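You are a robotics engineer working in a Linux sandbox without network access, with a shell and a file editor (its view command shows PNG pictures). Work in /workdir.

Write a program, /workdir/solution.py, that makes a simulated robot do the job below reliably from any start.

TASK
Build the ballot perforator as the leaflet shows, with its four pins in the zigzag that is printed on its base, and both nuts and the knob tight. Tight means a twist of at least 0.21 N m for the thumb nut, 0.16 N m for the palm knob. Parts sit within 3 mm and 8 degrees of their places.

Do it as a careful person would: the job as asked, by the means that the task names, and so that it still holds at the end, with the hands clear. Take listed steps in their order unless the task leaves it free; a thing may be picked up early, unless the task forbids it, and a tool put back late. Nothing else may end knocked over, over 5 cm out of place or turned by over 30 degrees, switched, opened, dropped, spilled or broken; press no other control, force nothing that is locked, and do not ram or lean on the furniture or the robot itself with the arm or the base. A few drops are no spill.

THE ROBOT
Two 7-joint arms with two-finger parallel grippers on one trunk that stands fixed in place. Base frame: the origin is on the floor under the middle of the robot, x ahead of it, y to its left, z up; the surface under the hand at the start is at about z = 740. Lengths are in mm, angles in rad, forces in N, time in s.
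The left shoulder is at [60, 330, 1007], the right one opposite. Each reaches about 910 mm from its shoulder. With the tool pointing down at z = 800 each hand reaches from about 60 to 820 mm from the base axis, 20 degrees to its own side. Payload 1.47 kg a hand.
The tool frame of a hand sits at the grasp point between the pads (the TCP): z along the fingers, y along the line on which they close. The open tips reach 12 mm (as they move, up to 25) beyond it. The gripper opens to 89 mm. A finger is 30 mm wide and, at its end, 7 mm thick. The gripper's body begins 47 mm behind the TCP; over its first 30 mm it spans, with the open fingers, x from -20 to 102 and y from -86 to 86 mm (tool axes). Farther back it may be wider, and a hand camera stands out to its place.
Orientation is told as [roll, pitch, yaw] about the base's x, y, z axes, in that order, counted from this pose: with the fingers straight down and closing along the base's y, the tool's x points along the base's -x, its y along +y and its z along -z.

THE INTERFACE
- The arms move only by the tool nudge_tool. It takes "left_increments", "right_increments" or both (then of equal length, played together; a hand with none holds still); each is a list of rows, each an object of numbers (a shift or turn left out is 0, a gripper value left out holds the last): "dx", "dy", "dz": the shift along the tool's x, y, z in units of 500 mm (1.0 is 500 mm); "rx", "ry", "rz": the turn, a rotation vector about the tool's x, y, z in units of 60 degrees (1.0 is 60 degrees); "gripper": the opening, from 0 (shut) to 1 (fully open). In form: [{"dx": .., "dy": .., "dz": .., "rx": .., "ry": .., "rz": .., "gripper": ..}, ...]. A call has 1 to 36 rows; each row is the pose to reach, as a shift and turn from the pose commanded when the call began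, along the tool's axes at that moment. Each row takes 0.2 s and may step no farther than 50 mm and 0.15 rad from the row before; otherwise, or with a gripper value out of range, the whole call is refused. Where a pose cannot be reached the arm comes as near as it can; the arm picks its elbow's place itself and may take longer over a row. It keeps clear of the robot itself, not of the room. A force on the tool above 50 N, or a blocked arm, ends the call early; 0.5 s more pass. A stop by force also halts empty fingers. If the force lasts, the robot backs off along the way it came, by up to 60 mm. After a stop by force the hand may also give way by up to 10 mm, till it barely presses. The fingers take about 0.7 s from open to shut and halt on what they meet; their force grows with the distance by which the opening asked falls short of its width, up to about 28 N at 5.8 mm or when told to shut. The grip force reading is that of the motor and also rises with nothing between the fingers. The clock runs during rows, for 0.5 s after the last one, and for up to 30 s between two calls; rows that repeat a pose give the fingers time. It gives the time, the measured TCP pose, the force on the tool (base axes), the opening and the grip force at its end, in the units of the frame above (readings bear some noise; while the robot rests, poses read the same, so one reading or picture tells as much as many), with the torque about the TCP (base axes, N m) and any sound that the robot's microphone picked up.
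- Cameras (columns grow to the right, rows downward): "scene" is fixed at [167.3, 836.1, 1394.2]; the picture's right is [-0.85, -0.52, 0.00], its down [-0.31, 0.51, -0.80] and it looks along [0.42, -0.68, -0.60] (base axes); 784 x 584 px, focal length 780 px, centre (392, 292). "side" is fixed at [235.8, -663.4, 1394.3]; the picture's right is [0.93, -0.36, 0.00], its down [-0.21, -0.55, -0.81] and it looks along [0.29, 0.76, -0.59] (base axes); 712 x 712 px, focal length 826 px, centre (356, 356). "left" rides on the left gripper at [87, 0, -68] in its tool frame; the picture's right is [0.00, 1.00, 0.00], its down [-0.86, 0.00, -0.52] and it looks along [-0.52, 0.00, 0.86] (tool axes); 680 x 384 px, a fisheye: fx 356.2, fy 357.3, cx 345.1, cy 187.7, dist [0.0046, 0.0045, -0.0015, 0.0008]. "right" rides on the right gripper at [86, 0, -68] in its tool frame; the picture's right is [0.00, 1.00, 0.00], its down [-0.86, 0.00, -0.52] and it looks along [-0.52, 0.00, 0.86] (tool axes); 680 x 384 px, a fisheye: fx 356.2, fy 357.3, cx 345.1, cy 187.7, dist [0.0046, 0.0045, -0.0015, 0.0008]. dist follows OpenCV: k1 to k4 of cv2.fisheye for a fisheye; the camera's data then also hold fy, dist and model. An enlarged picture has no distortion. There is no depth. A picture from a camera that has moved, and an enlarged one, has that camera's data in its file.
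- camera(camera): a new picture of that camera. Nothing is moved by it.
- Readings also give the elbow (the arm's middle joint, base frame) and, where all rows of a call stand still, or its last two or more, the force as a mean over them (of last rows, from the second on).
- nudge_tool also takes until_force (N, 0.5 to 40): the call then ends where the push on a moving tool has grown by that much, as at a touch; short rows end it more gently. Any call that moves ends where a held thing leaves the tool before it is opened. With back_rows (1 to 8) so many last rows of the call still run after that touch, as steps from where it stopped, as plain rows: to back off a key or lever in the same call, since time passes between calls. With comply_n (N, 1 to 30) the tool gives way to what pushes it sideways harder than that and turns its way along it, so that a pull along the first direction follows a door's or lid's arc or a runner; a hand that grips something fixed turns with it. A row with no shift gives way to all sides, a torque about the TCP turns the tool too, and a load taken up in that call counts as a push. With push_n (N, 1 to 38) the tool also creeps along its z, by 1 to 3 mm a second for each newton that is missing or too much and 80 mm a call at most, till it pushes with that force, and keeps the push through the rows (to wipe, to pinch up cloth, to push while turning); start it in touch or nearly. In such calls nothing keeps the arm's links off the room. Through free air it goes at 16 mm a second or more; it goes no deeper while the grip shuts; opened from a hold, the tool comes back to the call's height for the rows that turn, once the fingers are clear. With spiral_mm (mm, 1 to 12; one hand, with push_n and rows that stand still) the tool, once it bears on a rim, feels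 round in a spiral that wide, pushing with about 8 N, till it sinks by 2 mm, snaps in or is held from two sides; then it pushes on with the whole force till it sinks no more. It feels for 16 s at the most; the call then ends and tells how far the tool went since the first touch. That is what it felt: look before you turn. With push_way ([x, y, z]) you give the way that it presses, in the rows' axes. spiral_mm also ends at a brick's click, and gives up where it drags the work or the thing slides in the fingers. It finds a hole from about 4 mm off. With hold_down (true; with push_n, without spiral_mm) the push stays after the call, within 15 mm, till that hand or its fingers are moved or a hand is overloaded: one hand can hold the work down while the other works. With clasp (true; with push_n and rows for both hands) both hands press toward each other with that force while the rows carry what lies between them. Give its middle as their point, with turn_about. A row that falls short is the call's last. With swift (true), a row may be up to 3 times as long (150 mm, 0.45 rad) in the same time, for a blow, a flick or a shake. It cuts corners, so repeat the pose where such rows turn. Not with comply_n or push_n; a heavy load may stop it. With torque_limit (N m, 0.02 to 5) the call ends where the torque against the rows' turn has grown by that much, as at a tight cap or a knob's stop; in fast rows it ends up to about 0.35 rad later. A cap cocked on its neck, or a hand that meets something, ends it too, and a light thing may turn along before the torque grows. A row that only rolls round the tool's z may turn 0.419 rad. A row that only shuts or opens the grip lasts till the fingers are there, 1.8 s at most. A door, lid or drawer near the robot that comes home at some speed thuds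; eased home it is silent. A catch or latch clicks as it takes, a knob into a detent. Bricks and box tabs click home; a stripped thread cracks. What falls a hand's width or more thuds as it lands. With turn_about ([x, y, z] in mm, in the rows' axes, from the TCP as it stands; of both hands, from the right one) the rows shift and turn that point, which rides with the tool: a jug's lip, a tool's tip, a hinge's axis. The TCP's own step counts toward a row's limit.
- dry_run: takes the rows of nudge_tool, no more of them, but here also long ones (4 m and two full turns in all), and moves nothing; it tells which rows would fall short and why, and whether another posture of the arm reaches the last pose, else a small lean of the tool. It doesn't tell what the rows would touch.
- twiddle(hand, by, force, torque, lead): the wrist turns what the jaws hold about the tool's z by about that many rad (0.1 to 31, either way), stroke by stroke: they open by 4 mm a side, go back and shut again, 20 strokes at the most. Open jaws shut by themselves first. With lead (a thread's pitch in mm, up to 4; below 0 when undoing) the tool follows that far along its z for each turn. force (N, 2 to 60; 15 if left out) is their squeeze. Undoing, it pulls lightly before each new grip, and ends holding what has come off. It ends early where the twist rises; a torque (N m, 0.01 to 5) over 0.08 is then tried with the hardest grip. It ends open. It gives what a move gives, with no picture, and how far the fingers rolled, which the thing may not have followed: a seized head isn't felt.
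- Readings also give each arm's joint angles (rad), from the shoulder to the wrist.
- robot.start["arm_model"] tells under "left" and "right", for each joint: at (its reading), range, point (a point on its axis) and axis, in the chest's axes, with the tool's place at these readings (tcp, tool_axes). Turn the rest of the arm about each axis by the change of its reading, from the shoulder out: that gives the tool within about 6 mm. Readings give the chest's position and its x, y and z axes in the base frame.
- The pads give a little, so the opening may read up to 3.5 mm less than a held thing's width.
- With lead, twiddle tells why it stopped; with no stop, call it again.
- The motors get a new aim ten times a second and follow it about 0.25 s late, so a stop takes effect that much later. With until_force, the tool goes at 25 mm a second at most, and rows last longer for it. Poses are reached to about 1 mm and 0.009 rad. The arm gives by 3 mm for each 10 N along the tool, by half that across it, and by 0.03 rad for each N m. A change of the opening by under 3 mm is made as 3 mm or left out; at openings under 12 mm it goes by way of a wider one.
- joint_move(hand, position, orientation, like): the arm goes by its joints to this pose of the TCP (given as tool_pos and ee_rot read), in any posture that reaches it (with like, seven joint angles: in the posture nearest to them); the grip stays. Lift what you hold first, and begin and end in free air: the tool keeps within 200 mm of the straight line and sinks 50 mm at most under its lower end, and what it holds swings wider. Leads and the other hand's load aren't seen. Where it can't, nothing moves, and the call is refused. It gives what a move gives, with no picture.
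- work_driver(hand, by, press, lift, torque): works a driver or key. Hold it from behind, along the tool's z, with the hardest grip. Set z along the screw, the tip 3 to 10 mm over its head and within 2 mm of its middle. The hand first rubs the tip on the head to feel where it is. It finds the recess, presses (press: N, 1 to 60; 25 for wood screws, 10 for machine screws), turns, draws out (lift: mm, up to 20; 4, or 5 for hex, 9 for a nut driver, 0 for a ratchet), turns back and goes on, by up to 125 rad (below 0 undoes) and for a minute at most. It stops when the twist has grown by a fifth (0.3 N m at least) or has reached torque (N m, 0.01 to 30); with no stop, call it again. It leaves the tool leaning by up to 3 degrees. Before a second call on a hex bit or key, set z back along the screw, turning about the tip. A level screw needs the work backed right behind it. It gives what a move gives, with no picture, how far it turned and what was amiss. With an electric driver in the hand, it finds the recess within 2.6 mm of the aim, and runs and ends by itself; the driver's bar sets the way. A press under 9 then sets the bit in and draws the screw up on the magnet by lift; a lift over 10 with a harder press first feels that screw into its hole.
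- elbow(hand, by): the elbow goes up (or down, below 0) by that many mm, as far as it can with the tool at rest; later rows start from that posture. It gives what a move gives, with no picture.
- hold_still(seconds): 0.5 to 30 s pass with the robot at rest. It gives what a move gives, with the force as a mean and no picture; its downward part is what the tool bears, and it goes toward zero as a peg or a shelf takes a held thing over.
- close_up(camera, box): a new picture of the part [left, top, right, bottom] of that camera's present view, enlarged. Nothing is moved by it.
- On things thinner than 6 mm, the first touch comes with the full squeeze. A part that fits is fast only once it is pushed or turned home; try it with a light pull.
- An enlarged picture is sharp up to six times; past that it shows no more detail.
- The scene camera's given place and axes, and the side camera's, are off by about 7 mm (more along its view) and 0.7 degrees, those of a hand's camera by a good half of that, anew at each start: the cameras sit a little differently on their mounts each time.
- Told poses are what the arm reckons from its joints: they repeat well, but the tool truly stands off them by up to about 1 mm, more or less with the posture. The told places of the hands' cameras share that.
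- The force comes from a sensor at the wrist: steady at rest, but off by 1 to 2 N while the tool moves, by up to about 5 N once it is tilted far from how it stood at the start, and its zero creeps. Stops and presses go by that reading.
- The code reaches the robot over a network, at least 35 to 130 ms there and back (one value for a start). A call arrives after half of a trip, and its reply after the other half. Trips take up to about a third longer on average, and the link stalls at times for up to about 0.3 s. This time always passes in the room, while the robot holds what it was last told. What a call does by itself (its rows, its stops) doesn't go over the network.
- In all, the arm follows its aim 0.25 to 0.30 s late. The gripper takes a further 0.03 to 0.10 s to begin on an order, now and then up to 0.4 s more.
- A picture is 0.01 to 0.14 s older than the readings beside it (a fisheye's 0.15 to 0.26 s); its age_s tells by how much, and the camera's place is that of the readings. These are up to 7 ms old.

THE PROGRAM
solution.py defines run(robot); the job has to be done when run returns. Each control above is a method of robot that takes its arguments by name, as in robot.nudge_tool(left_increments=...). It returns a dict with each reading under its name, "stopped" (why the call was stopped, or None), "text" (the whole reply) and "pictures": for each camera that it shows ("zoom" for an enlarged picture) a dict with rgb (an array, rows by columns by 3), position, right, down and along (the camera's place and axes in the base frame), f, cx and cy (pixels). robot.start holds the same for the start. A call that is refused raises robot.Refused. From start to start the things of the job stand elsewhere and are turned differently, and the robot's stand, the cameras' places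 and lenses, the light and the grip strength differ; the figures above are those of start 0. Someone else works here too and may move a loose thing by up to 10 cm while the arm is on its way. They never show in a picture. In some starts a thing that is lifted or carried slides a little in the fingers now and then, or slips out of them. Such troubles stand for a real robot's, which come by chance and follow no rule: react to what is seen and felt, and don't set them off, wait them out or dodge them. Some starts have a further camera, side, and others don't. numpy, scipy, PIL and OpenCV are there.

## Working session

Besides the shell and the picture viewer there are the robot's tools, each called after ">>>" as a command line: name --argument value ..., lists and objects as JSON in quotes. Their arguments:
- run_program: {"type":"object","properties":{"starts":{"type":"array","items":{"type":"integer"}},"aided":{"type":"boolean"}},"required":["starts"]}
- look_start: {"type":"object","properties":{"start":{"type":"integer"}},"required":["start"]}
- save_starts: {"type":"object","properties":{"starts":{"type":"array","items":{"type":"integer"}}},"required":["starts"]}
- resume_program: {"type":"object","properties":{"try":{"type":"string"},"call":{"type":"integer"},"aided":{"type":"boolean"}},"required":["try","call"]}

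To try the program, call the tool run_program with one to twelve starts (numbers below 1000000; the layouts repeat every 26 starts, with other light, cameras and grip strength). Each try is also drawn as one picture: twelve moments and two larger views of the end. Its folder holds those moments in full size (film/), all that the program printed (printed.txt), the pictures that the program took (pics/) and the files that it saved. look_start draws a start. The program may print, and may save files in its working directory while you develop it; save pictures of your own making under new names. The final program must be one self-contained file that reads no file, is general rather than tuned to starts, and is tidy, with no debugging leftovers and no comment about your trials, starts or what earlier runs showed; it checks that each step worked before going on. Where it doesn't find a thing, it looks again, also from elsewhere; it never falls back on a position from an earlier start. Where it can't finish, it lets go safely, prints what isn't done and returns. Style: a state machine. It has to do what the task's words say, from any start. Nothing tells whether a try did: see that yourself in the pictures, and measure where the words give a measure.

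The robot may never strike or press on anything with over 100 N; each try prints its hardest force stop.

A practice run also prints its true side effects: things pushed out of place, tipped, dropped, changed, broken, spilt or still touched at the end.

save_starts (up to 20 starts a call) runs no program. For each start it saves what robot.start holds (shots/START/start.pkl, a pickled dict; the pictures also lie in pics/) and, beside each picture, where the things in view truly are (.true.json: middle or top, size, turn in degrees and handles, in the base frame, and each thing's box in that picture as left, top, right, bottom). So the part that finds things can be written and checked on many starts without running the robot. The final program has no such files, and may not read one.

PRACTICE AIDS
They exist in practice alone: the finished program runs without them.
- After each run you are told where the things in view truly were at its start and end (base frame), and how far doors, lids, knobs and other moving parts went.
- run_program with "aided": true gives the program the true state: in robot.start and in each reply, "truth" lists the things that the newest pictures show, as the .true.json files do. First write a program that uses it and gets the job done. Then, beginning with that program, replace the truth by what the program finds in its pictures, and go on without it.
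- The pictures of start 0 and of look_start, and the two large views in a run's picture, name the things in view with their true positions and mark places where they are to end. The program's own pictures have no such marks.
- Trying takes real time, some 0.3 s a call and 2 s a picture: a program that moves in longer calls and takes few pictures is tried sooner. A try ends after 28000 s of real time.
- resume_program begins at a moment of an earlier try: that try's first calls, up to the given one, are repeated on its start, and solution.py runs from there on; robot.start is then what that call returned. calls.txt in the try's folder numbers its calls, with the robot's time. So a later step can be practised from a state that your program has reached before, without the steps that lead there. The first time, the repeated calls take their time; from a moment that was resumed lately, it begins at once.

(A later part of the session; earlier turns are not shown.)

```bash
cd /workdir; wc -l src/*.py dev/dbg.py; ls runs | tail -5; wc runs/012_start0/log.txt runs/012_start11/log.txt
```

```text
   17 src/00_head.py
   85 src/10_geometry.py
   80 src/20_arm.py
  114 src/30_shapes.py
   99 src/35_parts.py
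  208 src/40_vision.py
  168 src/45_finding.py
   72 src/50_ground.py
  202 src/55_hand.py
  135 src/60_plan.py
  294 src/70_job.py
   53 dev/dbg.py
 1527 total
009_start11
010_start0
011_start0
012_start0
012_start11
  970 15662 73786 runs/012_start0/log.txt
  393  4463 21604 runs/012_start11/log.txt
 1363 20125 95390 total
```

```bash
cd /workdir; cat src/70_job.py
```

```text
# ---------------------------------------------------------------------------------------------- the job

KIT = {LEAFLET: 1, BASE: 1, GUIDE: 1, CARRIER: 1, PRESS: 1, DIE: 1, BLOCK: 1, REST: 2, KNOB: 1, NUT: 2, SLEEVE: 2, PIN: 4}
SURVEY = {"left": ((430, 540), (600, 540), (770, 540), (760, 340), (600, 340), (430, 340), (430, 140), (600, 140), (750, 140)),
          "right": ((430, -270), (600, -270), (780, -270), (770, -60), (600, -60), (430, -60))}


@dataclass(eq=False)
class Seat:
    """Where a part belongs, in the base's frame, and how far above that it meets its post or hole."""
    kind: Kind
    at: tuple
    lead_in: float


def leaflet_order(zigzag):
    def on_posts(kind, height, places=(0,)):
        return [Seat(kind, (x, 0, height), POST_TOP - height) for x in places]

    both = (-POST_X, POST_X)
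    return (on_posts(DIE, 20) + on_posts(GUIDE, 28) + on_posts(SLEEVE, 38, both) + on_posts(CARRIER, 58)
            + [Seat(PIN, (x, y, 72), 34) for x, y in zigzag]
            + on_posts(PRESS, 78) + on_posts(NUT, 86, both) + [Seat(KNOB, (0, 0, 86), 13)])


class Job:
    """The state machine: each state is a method that does one step, checks it and returns the next state."""

    def __init__(self, robot):
        self.link = Link(robot)
        self.hands = [Hand(self.link, side) for side in HANDS]
        self.hand = self.hands[0]
        self.things, self.base = [], None  # what stands on the table, apart from the parts that are fitted
        self.open_seats, self.filled = [], []
        self.part = self.seat = self.take = None
        self.setbacks = 0

    def run(self):
        state = self.survey
        while state:
            print(state.__name__)
            try:
                state = state()
            except Setback as setback:
                print(f"Setback: {setback}.")
                self.setbacks += 1
                state = self.recover if self.setbacks < 6 else None

    def seated(self, seat):
        return Thing(seat.kind, self.base.pose @ pose(seat.at))

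    def around(self, *left_out):
        return [thing for thing in self.things if thing not in left_out] + [
            self.seated(seat) for seat in self.filled if seat not in left_out]

    def use(self, hand):
        """Makes a hand the working one, with the other out of its way."""
        for other in self.hands:
            if other is not hand:
                other.park(Ground(self.around()))
        self.hand = hand

    def go(self, reach, tool=None):
        self.use(reach.hand)
        self.hand.travel(Ground(self.around()), reach.tool if tool is None else tool, reach.joints)

    def sweep(self, bearing=np.pi):
        views = []
        for hand in self.hands:
            self.use(hand)
            hand.grip(hand.OPEN)
            for x, y in SURVEY[hand.side]:
                hand.travel(Ground(self.around()), hand.facing(np.array([x, y, TABLE]), bearing, rad(31), 350))
                views.append(hand.look())
        return views

    def survey(self):
        views = self.sweep()
        for hand in self.hands:
            hand.camera.table_hue = table_hue([view for view in views if view.camera is hand.camera])
        for kind in (LEAFLET, BASE):
            self.things += find(kind, views, self.things, 1)
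        self.base = self.things[-1]
        close = []
        for hand in self.hands[::-1]:
            for bearing, lean, distance in ((1.2, 0.3, 270), (2.6, -0.1, 250), (3.7, 0.55, 290), (5.1, 0.1, 260)):
                self.go(viewpoint([hand], Ground(self.things), self.base, distance, bearing, lean))
                close.append(hand.look(carry(self.base.pose, BASE.hull), 15))
            print(calibrate(hand.camera, self.base, close[-4:], []))
        self.open_seats = leaflet_order(read_zigzag(self.base, close))
        self.take_stock(views)
        return self.choose

    def take_stock(self, views):
        self.things = [self.base]
        for kind, count in KIT.items():
            count -= sum(thing.kind is kind for thing in self.around())
            if count:
                self.things += find(kind, views, self.around(), count)

    def search(self):
        self.take_stock(self.sweep())
        return self.choose

    def recover(self):
        hand = self.hand
        if hand.holding:
            return self.inspect
        hand.load = None
        return self.search

    def targets(self, kind):
        seats = list(itertools.takewhile(lambda seat: seat.kind is kind, self.open_seats))
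        return seats, np.concatenate([self.seated(seat).pose @ spins(kind) for seat in seats]), seats[0].lead_in + 30

    def plan(self, part, hands):
        """The best way to take a part, and its cost with what has to follow."""
        ground = Ground(self.around(part))
        takes = ways_to_take(hands, ground, part)
        take, cost = best_pair(takes, ground, part, *self.targets(part.kind)[1:])
        if takes and cost > takes[0].cost + 3.5:
            return takes[0], takes[0].cost + 3.5
        return take, cost

    def choose(self):
        if not self.open_seats:
            return self.finish
        parts = [thing for thing in self.things if thing.kind is self.open_seats[0].kind]
        self.part, self.take, _ = min(((part, *self.plan(part, self.hands)) for part in parts), key=lambda row: row[2])
        return self.approach if self.take else self.finish

    def approach(self):
        part = self.part
        self.use(self.take.hand)
        self.hand.grip(part.kind.width + 12)
        self.go(self.take, backed(self.take.tool, STANDOFF))
        view = self.hand.look(carry(part.pose, part.kind.hull), 15)
        part.pose, quality = measure(part, [view], self.around(part), 3)
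        take, _ = self.plan(part, [self.hand])
        if quality < SURE or not take:
            raise Setback(f"the {part.kind.name} is not where it was")
        step, self.take = inv(self.take.tool) @ take.tool, take
        return self.pick if norm(place(step)) < 25 and norm(rotvec(step)) < 0.3 else self.approach

    def pick(self):
        hand, part, tool = self.hand, self.part, self.take.tool
        hand.grip(self.take.opening)
        hand.move(backed(tool, 28))
        print('stop', hand.slide(backed(tool, 4), 5, until_force=6))
        print('stop', hand.slide(tool, 1, until_force=4))
        hand.grip(0)
        hand.load = Thing(part.kind, inv(hand.pose) @ part.pose)
        self.things.remove(part)
        hand.move(raised(hand.pose, 35), 12)
        return self.inspect

    def feel_load(self):
        hand = self.hand
        held = hand.held
        view = hand.look(carry(held.pose, held.kind.hull), 8)
        where, quality = fit(Thing(held.kind, view.tool @ hand.load.pose), [view], [], 5, (1.5, 1, 1.5, 1.5, 3, 1.5), view.tool[:3, :3])
        hand.load.pose = inv(view.tool) @ where
        return quality

    def inspect(self):
        self.feel_load()
        hand = self.hand
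        seats, targets, rise = self.targets(hand.load.kind)
        self.leave = way_to_leave(hand, Ground(self.around()), hand.load, targets, rise)
        if self.leave is None or self.leave.cost + hold_cost(hand.load) > 5:
            return self.set_down
        self.seat = seats[self.leave.index // len(spins(hand.load.kind))]
        return self.align

    def set_down(self):
        hand, ground, kind = self.hand, Ground(self.around()), self.hand.load.kind
        for spot in ground.free_spots(kind.size / 2)[:60:6]:
            targets = pose((*spot, TABLE)) @ spin(Z, rad(np.arange(0, 360, 15))) @ kind.rests[0]
            if kind is PIN:
                targets = (targets[:, None] @ spins(PIN)).reshape(-1, 4, 4)
            leave = way_to_leave(hand, ground, hand.load, targets, 50)
            if leave:
                break
        self.go(leave, raised(leave.tool, 50))
        hand.move(raised(leave.tool, 6))
        hand.slide(raised(leave.tool, -3), 1, until_force=3)
        self.things.append(hand.held)
        self.let_go(50)
        return self.choose

    def let_go(self, rise):
        hand = self.hand
        hand.grip(hand.load.kind.width + RELEASE)
        hand.load = None
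        hand.move(raised(hand.pose, rise), 20)

    def sight_base(self, kind):
        """Measures where the assembly stands, by the plate that a kind of part goes into or else by the base."""
        seat = next((seat for seat in self.filled if seat.kind is {PIN: CARRIER, KNOB: PRESS}.get(kind)), None)
        anchor = self.seated(seat) if seat else self.base
        view = self.hand.look(carry(anchor.pose, anchor.kind.hull), 10)
        others = self.around(seat, anchor) + ([self.hand.held] if self.hand.load else [])
        where, quality = fit(anchor, [view], others, 6, (2, 2, 1, 0.15, 0.15, 1))
        self.base.pose = where @ inv(anchor.pose) @ self.base.pose
        return quality

    def align(self):
        hand, seat, kind = self.hand, self.seat, self.seat.kind
        self.goal = inv(self.base.pose) @ self.leave.tool @ hand.load.pose
        self.short = self.goal[2, 3] - seat.at[2]
        hover = raised(self.leave.tool, seat.lead_in - self.short + 30)
        if kind in PLATES:
            tools = pose(np.array([[-100.0], [100], [-75], [75]]) * self.base.pose[:3, 1]) @ hover
            ground = Ground(self.around())
            self.go(reaches(hand, ground, tools, np.array([0, 1, 1, 2]) + np.where(hand.clear(ground, tools, 11), 0, np.inf))[0])
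        else:
            self.go(self.leave, hover)
        self.sight_base(kind)
        self.go(self.leave, self.tool_at(seat.lead_in + 15))
        self.feel_load()
        return self.insert

    def tool_at(self, height):
        """The tool's pose that has the held part so high over its seat."""
        return self.base.pose @ raised(self.goal, height - self.short) @ inv(self.hand.load.pose)

    def height(self):
        return (inv(self.seated(self.seat).pose) @ self.hand.held.pose)[2, 3]

    def feel_through(self, level, rings):
        """Lowers the held part a little below a level; where it bears on a rim, shifts it about till it sinks."""
        hand, goal = self.hand, self.goal
        if hand.slide(self.tool_at(level + 2), 3, rest=3, until_force=6):
            return False
        free = hand.force[2]
        shifts = [np.zeros(3)] + [point for ring in range(rings) for point in circle(0, 0.7 * (ring + 1), 0.8)[:, :3]]
        for shift in shifts:
            self.goal = pose(shift) @ goal
            hand.slide(self.tool_at(level - 3), 1.5, rest=3)
            print('probe', shift[:2], 'push %.1f' % (hand.force[2] - free), 'depth %.1f' % (level - self.height()))
            if hand.force[2] - free < 1.2 and self.height() < level - 1.8:
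                return True
        self.goal = goal
        return False

    def insert(self):
        hand, seat = self.hand, self.seat
        if seat.kind in (NUT, KNOB):
            hand.move(self.tool_at(seat.lead_in + 3), 10)
            stopped = hand.slide(self.tool_at(seat.lead_in - 10), 1.0, until_force=5)
            print('entered', seat.lead_in - self.height(), stopped)
            return self.tighten
        levels = [seat.lead_in - 1.5] if seat.kind is PIN else [seat.lead_in - 1, 86 - seat.at[2]]
        for level in levels:
            if not self.feel_through(level, 3):
                hand.slide(self.tool_at(seat.lead_in + 15), 5)
                raise Setback(f"the {seat.kind.name} does not go in")
        stopped = hand.slide(self.tool_at(self.short + 2), 4.0, until_force=5)
        print('height', self.height(), stopped)
        if not self.short:
            stopped = hand.slide(self.tool_at(-2), 1.0, until_force=4)
            print('height', self.height(), stopped)
        self.let_go(seat.lead_in + 30)
        return self.verify

    def tighten(self):
        hand = self.hand
        for by in (2, 4, 6, 12, 20, 20):
            reply = self.link.call("twiddle", hand=hand.side, by=by, lead=2.5, torque=0.3)
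            print('height', self.height())
            t = Thing(self.seat.kind, raised(self.seated(self.seat).pose, self.height()))
            load, hand.load = hand.load, None
            where, q = fit(t, [hand.look(carry(t.pose, t.kind.hull), 15)], self.around(), 12, (.5, .5, 5, 0, 0, 0))
            hand.load = load
            print('seen height', (inv(self.seated(self.seat).pose) @ where)[:3, 3])
            if 'twist' in reply['text']:
                break
        self.let_go(50)
        return self.verify

    def verify(self):
        part = self.seated(self.seat)
        view = self.hand.look(carry(part.pose, part.kind.hull), 15)
        where, quality = fit(part, [view], self.around(), 6, (1, 1, 2, 0.5, 0.5, 0.5))
        self.open_seats.remove(self.seat)
        self.filled.append(self.seat)
        return self.choose

    def finish(self):
        self.use(None)


def run(robot):
    Job(robot).run()
```

```bash
cd /workdir; cat src/00_head.py src/10_geometry.py src/20_arm.py src/55_hand.py dev/dbg.py
```

```text
"""Builds the ballot perforator: three plates, two sleeves, four pins, press plate, two nuts and the knob.

The hand cameras are calibrated on the base, the parts are found by colour and measured by fitting their
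outlines, and every grip is planned against a model of the arms and of what stands on the table.
A state machine (class Job, at the end) takes the parts in the leaflet's order and checks each step.
Lengths are in mm, angles in rad; a pose is a 4 x 4 matrix.
"""
import functools
import itertools
import time
from dataclasses import dataclass, field

import cv2
import numpy as np
from scipy import ndimage
from scipy.spatial.transform import Rotation

# ---------------------------------------------------------------------------------------------- poses

X, Y, Z = np.eye(3)
DOWN = np.diag([-1.0, 1.0, -1.0])
HANDS = ("left", "right")
rad = np.radians


def norm(v):
    return np.sqrt(np.einsum("...i,...i->...", v, v))


def unit(v):
    return v / (norm(v)[..., None] + 1e-12)


def wrap(angle):
    return (angle + np.pi) % (2 * np.pi) - np.pi


def turn(axis, angle):
    """Rotation about a unit axis, for one angle or an array of them."""
    k = np.array([[0, -axis[2], axis[1]], [axis[2], 0, -axis[0]], [-axis[1], axis[0], 0]])
    a = np.asarray(angle, float)[..., None, None]
    return np.eye(3) + np.sin(a) * k + (1 - np.cos(a)) * (k @ k)


def pose(position=(0, 0, 0), rotation=np.eye(3)):
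    position = np.asarray(position, float)
    out = np.zeros(np.broadcast_shapes(position.shape[:-1], rotation.shape[:-2]) + (4, 4))
    out[..., :3, :3], out[..., :3, 3], out[..., 3, 3] = rotation, position, 1
    return out


def spin(axis, angle, about=(0, 0, 0)):
    """The pose that turns about an axis through a point."""
    rotation, about = turn(axis, angle), np.asarray(about, float)
    return pose(about - rotation @ about, rotation)


def inv(p):
    rotation = np.swapaxes(p[..., :3, :3], -1, -2)
    return pose(-np.einsum("...ij,...j->...i", rotation, p[..., :3, 3]), rotation)


def carry(p, points):
    """Points given in the frame of a pose (or of a stack of poses), in the outer frame."""
    points = np.asarray(points, float)
    return points @ np.swapaxes(p[..., :3, :3], -1, -2) + (p[..., None, :3, 3] if points.ndim > 1 else p[..., :3, 3])


def place(p):
    return p[..., :3, 3]


def raised(p, height):
    return pose(Z * height) @ p


def rotvec(p):
    return Rotation.from_matrix(p[:3, :3]).as_rotvec()


def twist(six):
    """The pose of a shift and a rotation vector."""
    return pose(six[:3], Rotation.from_rotvec(six[3:]).as_matrix())


def angle_between(a, b):
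    return np.arccos(np.clip(np.sum(unit(a) * unit(b), -1), -1, 1))


def heading(v):
    return np.arctan2(v[..., 1], v[..., 0])


def swing(a, b):
    """The least rotation that takes direction a to direction b."""
    return turn(unit(np.cross(a, b)), angle_between(a, b))


def grid(*axes):
    return np.stack(np.meshgrid(*axes, indexing="ij"), -1).reshape(-1, len(axes)).astype(float)


# ---------------------------------------------------------------------------------------------- kinematics

def angle_about(axis, a, b):
    return np.arctan2(np.cross(a, b) @ axis, np.sum(a * b, -1) - (a @ axis) * (b @ axis))


def two_angles(first, second, a, b, branch):
    """Angles about two square axes, the second one applied first, that take vector a to vector b."""
    u, v = np.broadcast_arrays(b @ first, a @ second)
    rest = np.sum(b * b, -1) - u * u - v * v
    middle = (u[:, None] * first + v[:, None] * second
              + (branch * np.sqrt(np.maximum(rest, 0)))[:, None] * np.cross(first, second))
    return angle_about(first, middle, b), angle_about(second, a, middle), rest >= 0


class Kinematics:
    """One arm, from the robot's own description of its joints."""

    ROLLS = np.arange(-2.9, 2.91, 0.05)

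    def __init__(self, model, chest):
        self.at, self.limits = np.array(model["at"]), np.array(model["range"])
        self.points = carry(chest, model["point"])
        self.axes = unit(np.array(model["axis"]) @ chest[:3, :3].T)
        self.tool = chest @ pose(model["tcp"], np.array(model["tool_axes"]).T)
        self.shoulder, self.wrist = self.points[1], self.points[5]
        upper, fore = self.shoulder - self.points[3], self.wrist - self.points[3]
        self.upper, self.fore = norm(upper), norm(fore)
        self.straight = wrap(self.at[3] + angle_about(self.axes[3], fore, -upper))

    def link(self, joint, angle):
        return spin(self.axes[joint], angle - self.at[joint], self.points[joint])

    def forward(self, q):
        """Tool poses, elbows and wrists of postures."""
        frames = list(itertools.accumulate((self.link(j, q[..., j]) for j in range(7)), np.matmul))
        return frames[6] @ self.tool, carry(frames[2], self.points[3]), carry(frames[3], self.wrist)

    def solutions(self, tools):
        """All postures (sampled over the last joint) that reach the tool poses, and whose pose each one is."""
        hand = (tools @ inv(self.tool))[:, None] @ inv(self.link(6, self.ROLLS))
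        reach = norm(carry(hand, self.wrist) - self.shoulder)
        bend = (reach ** 2 - self.upper ** 2 - self.fore ** 2) / (2 * self.upper * self.fore)
        index, roll = np.nonzero((bend < np.cos(0.16)) & (bend > -0.9))
        index, roll, branch = np.tile(index, 2), np.tile(roll, 2), np.repeat([1.0, -1.0], len(index))
        hand, q4 = hand[index, roll], self.straight + np.arccos(bend[index, roll])
        elbow = self.link(3, q4)
        d5, d6, ok = two_angles(self.axes[4], self.axes[5], carry(inv(hand), self.shoulder) - self.wrist,
                                carry(inv(elbow), self.shoulder) - self.wrist, branch)
        index, roll, hand, elbow, q4, d5, d6 = (a[ok] for a in (index, roll, hand, elbow, q4, d5, d6))
        outer = elbow[:, :3, :3] @ turn(self.axes[4], d5) @ turn(self.axes[5], d6)
        ball = hand[:, :3, :3] @ np.swapaxes(outer, 1, 2)
        postures = []
        for side in (1.0, -1.0):
            d1, d2, _ = two_angles(self.axes[0], self.axes[1], self.axes[2], ball @ self.axes[2], side)
            rest = np.swapaxes(turn(self.axes[0], d1) @ turn(self.axes[1], d2), 1, 2) @ ball
            d3 = angle_about(self.axes[2], self.axes[3], rest @ self.axes[3])
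            postures.append(self.at + np.stack([d1, d2, d3, q4 - self.at[3], d5, d6, self.ROLLS[roll] - self.at[6]], 1))
        return wrap(np.concatenate(postures)), np.tile(index, 2)

    def strain(self, q):
        """How awkward postures are: infinite near a joint's limit, low with the elbow up and bent."""
        margin = np.minimum(q - self.limits[:, 0], self.limits[:, 1] - q)
        cost = (0.6 * q[..., 2] ** 2 + 0.15 * q[..., 4] ** 2 + 6 * np.sum(np.maximum(0.5 - margin, 0) ** 2, -1)
                + 5 * np.maximum(self.straight + 0.6 - q[..., 3], 0) ** 2 + 4 * np.maximum(q[..., 5] - 2.1, 0) ** 2
                + 0.5 * np.exp(-(q[..., 5] / 0.25) ** 2))
        return np.where((margin.min(-1) > 0.12) & (np.abs(q[..., 2]) < 1.9) & (q[..., 5] < 2.6), cost, np.inf)

    def postures(self, tools, near=None, pull=0.0):
        """The best posture for each tool pose and its cost (infinite where there is none)."""
        q, index = self.solutions(tools)
        cost = self.strain(q)
        if near is not None:
            cost = cost + pull * np.sum((q - np.broadcast_to(near, (len(tools), 7))[index]) ** 2, 1)
        best, least = np.zeros((len(tools), 7)), np.full(len(tools), np.inf)
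        order = np.argsort(-cost)
        best[index[order]], least[index[order]] = q[order], cost[order]
        return best, least


# ---------------------------------------------------------------------------------------------- the hands

class Setback(Exception):
    """A step did not work as planned."""


class Link:
    """Calls the robot and keeps its newest readings."""

    def __init__(self, robot):
        self.robot, self.readings = robot, robot.start

    def call(self, name, **arguments):
        try:
            reply = getattr(self.robot, name)(**arguments)
        except self.robot.Refused as refusal:
            raise Setback(f"{name} was refused: {refusal}") from None
        if "left_tool_pos" in reply:
            self.readings = reply
        return reply


def camera_pose(picture):
    axes = Rotation.from_matrix(np.c_[picture["right"], picture["down"], picture["along"]])
    return pose(picture["position"], axes.as_matrix())


def between(start, end, count):
    """Poses on the straight way from one pose to another, without the first."""
    step = inv(start) @ end
    return np.array([start @ twist(np.r_[place(step), rotvec(step)] * (k + 1) / count) for k in range(count)])


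def backed(tool, distance):
    return tool @ pose(-distance * Z)


class Hand:
    """One arm with its gripper and its camera."""

    OPEN = 89.0
    SKY = TABLE + 145  # above this, a hand is clear of everything but the leaflet

    def __init__(self, link, side):
        self.link, self.side, start = link, side, link.robot.start
        self.arm = Kinematics(start["arm_model"][side], pose(start["chest position"], np.array(start["chest axes"]).T))
        self.lens = start["pictures"][side]
        told = inv(self.pose) @ camera_pose(self.lens)
        self.camera = Camera(told, told)
        outward = np.sign(self.arm.shoulder[1])
        self.home = pose((430, 330 * outward, 1080), turn(Z, np.pi) @ DOWN)
        self.parked = pose((270, 530 * outward, 1060), turn(Z, np.pi) @ DOWN)
        self.aim = self.pose  # the pose last commanded, which the measured one scatters about
        self.load = None  # the thing in the fingers, with its pose in the tool frame

    def reading(self, name):
        return np.array(self.link.readings[f"{self.side}_{name}"], float)

    @property
    def pose(self):
        return pose(self.reading("tool_pos"), Rotation.from_euler("xyz", self.reading("ee_rot")).as_matrix() @ DOWN)

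    @property
    def joints(self):
        return self.reading("joint angles")

    @property
    def opening(self):
        return float(self.reading("grip_width"))

    @property
    def force(self):
        return self.reading("wrist_force")

    @property
    def held(self):
        return Thing(self.load.kind, self.pose @ self.load.pose)

    @property
    def holding(self):
        return self.load is not None and abs(self.opening - self.load.kind.width) < 4 and self.reading("grasp_force") > 8

    def play(self, rows, **options):
        return self.link.call("nudge_tool", **{f"{self.side}_increments": rows}, **options)["stopped"]

    def grip(self, opening):
        if opening == 0 or abs(opening - self.opening) > 2:
            self.play([{"gripper": float(min(opening / self.OPEN, 1.0))}])

    def slide(self, target, pace=35.0, rest=0, **options):
        """Moves straight toward a pose, by so many mm a row, and rests for some rows; tells whether it was stopped."""
        start, step = self.aim, inv(self.aim) @ target
        whole = np.r_[place(step), rotvec(step)]
        count = int(min(max(norm(whole[:3]) / pace, norm(whole[3:]) / 0.13), 35 - rest)) + 1
        shares = np.minimum(np.arange(1, count + rest + 1) / count, 1)
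        rows = shares[:, None] * whole / np.repeat([500, rad(60)], 3)
        stopped = self.play([dict(zip(("dx", "dy", "dz", "rx", "ry", "rz"), row)) for row in rows.tolist()], **options)
        self.aim = target
        if stopped:
            got = place(inv(start) @ self.pose) @ whole[:3] / (whole[:3] @ whole[:3] + 1e-9)
            self.aim = start @ twist(np.clip(got, 0, 1) * whole) if "line" in stopped else self.pose
        if self.load and not self.holding:
            raise Setback(f"the {self.load.kind.name} has left the fingers")
        return bool(stopped)

    def move(self, target, pace=35.0, rest=0):
        """Moves straight to a pose through free air."""
        for _ in range(2):
            if self.slide(target, pace, rest):
                raise Setback(f"the {self.side} arm was stopped on its way")
            if norm(place(self.pose) - place(target)) < 3:
                return
            self.aim = self.pose
        raise Setback(f"the {self.side} arm falls short of a pose")

    def clear(self, ground, tools, margin):
        load = carry(self.load.pose, self.load.kind.skin) if self.load else np.zeros((0, 3))
        return ground.clears_hand(tools, self.opening, load, margin)

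    def aloft(self, ground, tool, joints):
        """The nearest pose over a tool pose from which the arm may swing freely, and its posture."""
        inward = unit((self.arm.shoulder - place(tool)) * (1, 1, 0))
        shifts = grid((0, 40, 80, 130, 200), np.arange(0, 241, 20))
        tools = pose(shifts @ np.array([inward, Z])) @ tool
        postures, costs = self.arm.postures(tools, joints, 0.5)
        costs = costs + norm(shifts * (1.5, 1)) / 40 + 50 * ~self.clear(ground, tools, 25)
        costs = costs + 20 * ~self.clear(Ground([]), raised(tools, TABLE - self.SKY), 1)
        for k in np.argsort(costs)[:np.isfinite(costs).sum()]:
            if self.clear(ground, between(tool, tools[k], 8), 3).all() and ground.clears_arm(self.arm, postures[[k]])[0]:
                return tools[k], postures[k]
        raise Setback(f"the {self.side} hand has no free way up")

    def joint_move(self, joints):
        """Goes to a posture, in stretches that are short enough for the tool to keep near a straight line."""
        tools = self.arm.forward(np.linspace(self.joints, joints, 11))[0]
        stray = place(tools) - np.linspace(place(tools[0]), place(tools[-1]), 11)
        stretches = int(np.sqrt(max(norm(stray).max() / 110, -stray[:, 2].min() / 25))) + 1
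        for posture in np.linspace(self.joints, joints, stretches + 1)[1:]:
            tool = self.arm.forward(posture)[0]
            angles = Rotation.from_matrix(tool[:3, :3] @ DOWN).as_euler("xyz")
            stopped = self.link.call("joint_move", hand=self.side, position=place(tool).tolist(),
                                     orientation=angles.tolist(), like=posture.tolist())["stopped"]
            self.aim = self.pose if stopped else tool
            if stopped:
                raise Setback(f"the {self.side} arm was stopped on its way")

    def swing(self, ground, joints):
        """Goes by the joints to a posture aloft, with the arm raised meanwhile if the direct way is not free."""
        for shoulder, elbow in sorted(grid((0, -0.2, -0.45, -0.8), (0, -0.3, 0.3, -0.7)), key=norm):
            stops = np.linspace(self.joints, joints, 7)[[0, 1, 5, 6]]
            stops[1:3] += (0, shoulder, 0, elbow, 0, 0, 0)
            postures = np.concatenate([np.linspace(a, b, n)[1:] for a, b, n in zip(stops, stops[1:], (6, 17, 6))])[:-1]
            if (np.all((postures > self.arm.limits[:, 0]) & (postures < self.arm.limits[:, 1]))
                    and ground.clears_arm(self.arm, postures).all()
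                    and self.clear(ground, self.arm.forward(postures)[0], 15).all()):
                for stop in stops[1:] if shoulder or elbow else [joints]:
                    self.joint_move(stop)
                return
        raise Setback(f"the {self.side} arm has no free way across")

    def travel(self, ground, target, joints=None):
        """Brings the hand to a pose in free air: straight if that is short and free, else up, across and down."""
        postures, costs = self.arm.postures(target[None], *((self.joints, 0.02) if joints is None else (joints, 0.5)))
        if np.isinf(costs[0]):
            raise Setback(f"the {self.side} arm cannot reach a pose")
        way = between(self.pose, target, 12)
        if not (np.abs(postures[0] - self.joints).max() < 0.7 and self.clear(ground, way, 5).all()):
            posture = self.aloft(ground, target, postures[0])[1]
            self.go_on(self.aloft(ground, self.aim, self.joints)[0])
            self.swing(ground, posture)
        self.go_on(target)

    def go_on(self, target):
        step = inv(self.aim) @ target
        if norm(place(step)) > 1 or norm(rotvec(step)) > 0.01:
            self.move(target)

    def park(self, ground):
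        if norm(place(self.pose) - place(self.parked)) > 20:
            self.travel(ground, self.parked)

    def look(self, points=None, border=8.0):
        """An enlarged picture of some points with a border of so many mm, or of the middle of the camera's view."""
        box = [148, 0, 532, 384]
        if points is not None:
            local = carry(inv(self.pose @ self.camera.mount), points)
            pixels = ((self.lens["cx"], self.lens["cy"])
                      + self.lens["f"] * angle_between(local, Z)[:, None] * unit(local[:, :2])).clip(0, (680, 384))
            half = np.clip(np.ptp(pixels, axis=0).max() / 2 + border * self.lens["f"] / norm(local).min(), 48, 192)
            middle = ((pixels.min(0) + pixels.max(0)) / 2).clip(half, (680 - half, 384 - half))
            box = np.rint([*(middle - half), *(middle + half)]).astype(int).tolist()
        time.sleep(0.5)  # a picture is older than its readings, so the arm has to be at rest for a while
        picture = self.link.call("close_up", camera=self.side, box=box)["pictures"]["zoom"]
        opening = self.load.kind.width if self.load else self.opening
        return View(picture, self.camera, camera_pose(picture) @ inv(self.camera.told), opening)

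    def facing(self, point, bearing, lean, distance):
        """Tool poses from which the camera has a point in the middle of its view."""
        rotation = turn(Z, bearing) @ turn(Y, lean) @ DOWN
        return pose(point - rotation @ carry(self.camera.mount, distance * Z), rotation)




# ======================= development wrapper (not part of the final program)
import builtins, pickle, traceback, sys
np.set_printoptions(precision=2, suppress=True, linewidth=200)
_out = open('log.txt', 'w'); _n = [0]; _fits = []
def print(*a): builtins.print('#%d' % _n[0], *a, file=_out, flush=True)
_call = Link.call
def _logged(self, name, **k):
    _n[0] += 1; h = k.get('hand') or k.get('camera') or ('left' if 'left_increments' in k else 'right')
    rows = k.get(h + '_increments'); o = {a: b for a, b in k.items() if a not in ('hand', 'camera', 'position', 'orientation', 'like', 'box') and 'incr' not in a}
    try: r = _call(self, name, **k)
    except Setback as e: print('   REFUSED', name, e); raise
    if name != 'close_up':
        extra = [l for l in r['text'].split('\n') if l and not l.startswith(('left', 'right', 'chest', 'time'))]
        print('   ', h[0], name[:5], len(rows) if rows else '', o or '', 'p', *r[h + '_tool_pos'], 'F', *r[h + '_wrist_force'], 'w', r[h + '_grip_width'], r[h + '_grasp_force'], *[l.replace('the force on the tool changed by as much as was asked; the commanded pose now lies on the row\'s line, as far along as the tool got', 'FORCE') for l in extra])
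    return r
Link.call = _logged
_look = Hand.look
def _look2(self, *a, **k):
    v = _look(self, *a, **k); v.n = _n[0]; v.close = bool(a)
    cv2.imwrite('my%04d.jpg' % v.n, v.rgb[:, :, ::-1], [cv2.IMWRITE_JPEG_QUALITY, 97, cv2.IMWRITE_JPEG_SAMPLING_FACTOR, cv2.IMWRITE_JPEG_SAMPLING_FACTOR_444])
    _views[v.n] = dict(f=v.f, cx=v.centre[0] + .5, cy=v.centre[1] + .5, tool=v.tool, hand=self.side, w=self.load.kind.width if self.load else self.opening, close=v.close)
    return v
Hand.look = _look2; _views = {}
_fit = fit
def fit(thing, views, others, reach, spread, axes=np.eye(3)):
    where, q = _fit(thing, views, others, reach, spread, axes)
    if len(views) == 1 and views[0].close and sys._getframe(1).f_code.co_name != 'calibrate':
        F = pose(thing.middle, axes); D = inv(F) @ where @ inv(thing.pose) @ F
        print('  fit', thing.kind.name, 'q %.2f' % q, place(D), np.degrees(rotvec(D)))
        _fits.append(dict(n=views[0].n, kind=thing.kind.name, start=thing.pose, pose=where, q=q, others=[(o.kind.name, o.pose) for o in others if o is not thing], args=(reach, spread, axes)))
    return where, q
def run(robot):
    job = Job(robot); t0 = time.time()
    try: job.run()
    except Exception: print(traceback.format_exc()); builtins.print(traceback.format_exc()[-200:])
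    pickle.dump(dict(views=_views, fits=_fits, cams={h.side: (h.camera.told, h.camera.mount, h.camera.table_hue) for h in job.hands}, first=_first,
                     things=[(t.kind.name, t.pose) for t in job.around()]), open('dbg.pkl', 'wb'))
    builtins.print('filled', len(job.filled), 'real %.0f cpu %.0f' % (time.time() - t0, time.process_time()))
_first = []; _choose = Job.choose
def choose(self):
    if not _first: _first.extend((t.kind.name, t.pose) for t in self.things)
    if len(self.around()) != 18: print('FOUND ONLY', len(self.around()))
    r = _choose(self)
    if self.take and self.open_seats: print('PART', self.part.kind.name, self.part.middle.round(), self.take.hand.side, 'cost %.1f' % self.take.cost, 'pitch/roll', np.degrees(np.arcsin(self.take.tool[2, :2])).round())
    return r
Job.choose = choose
_move = Hand.move
def _move2(self, *a, **k):
    _move(self, *a, **k); _res.append(place(self.pose) - place(self.aim))
    if len(_res) % 20 == 0: print('residual sd', np.std(_res, 0), np.abs(_res).max(0))
Hand.move = _move2; _res = []
```

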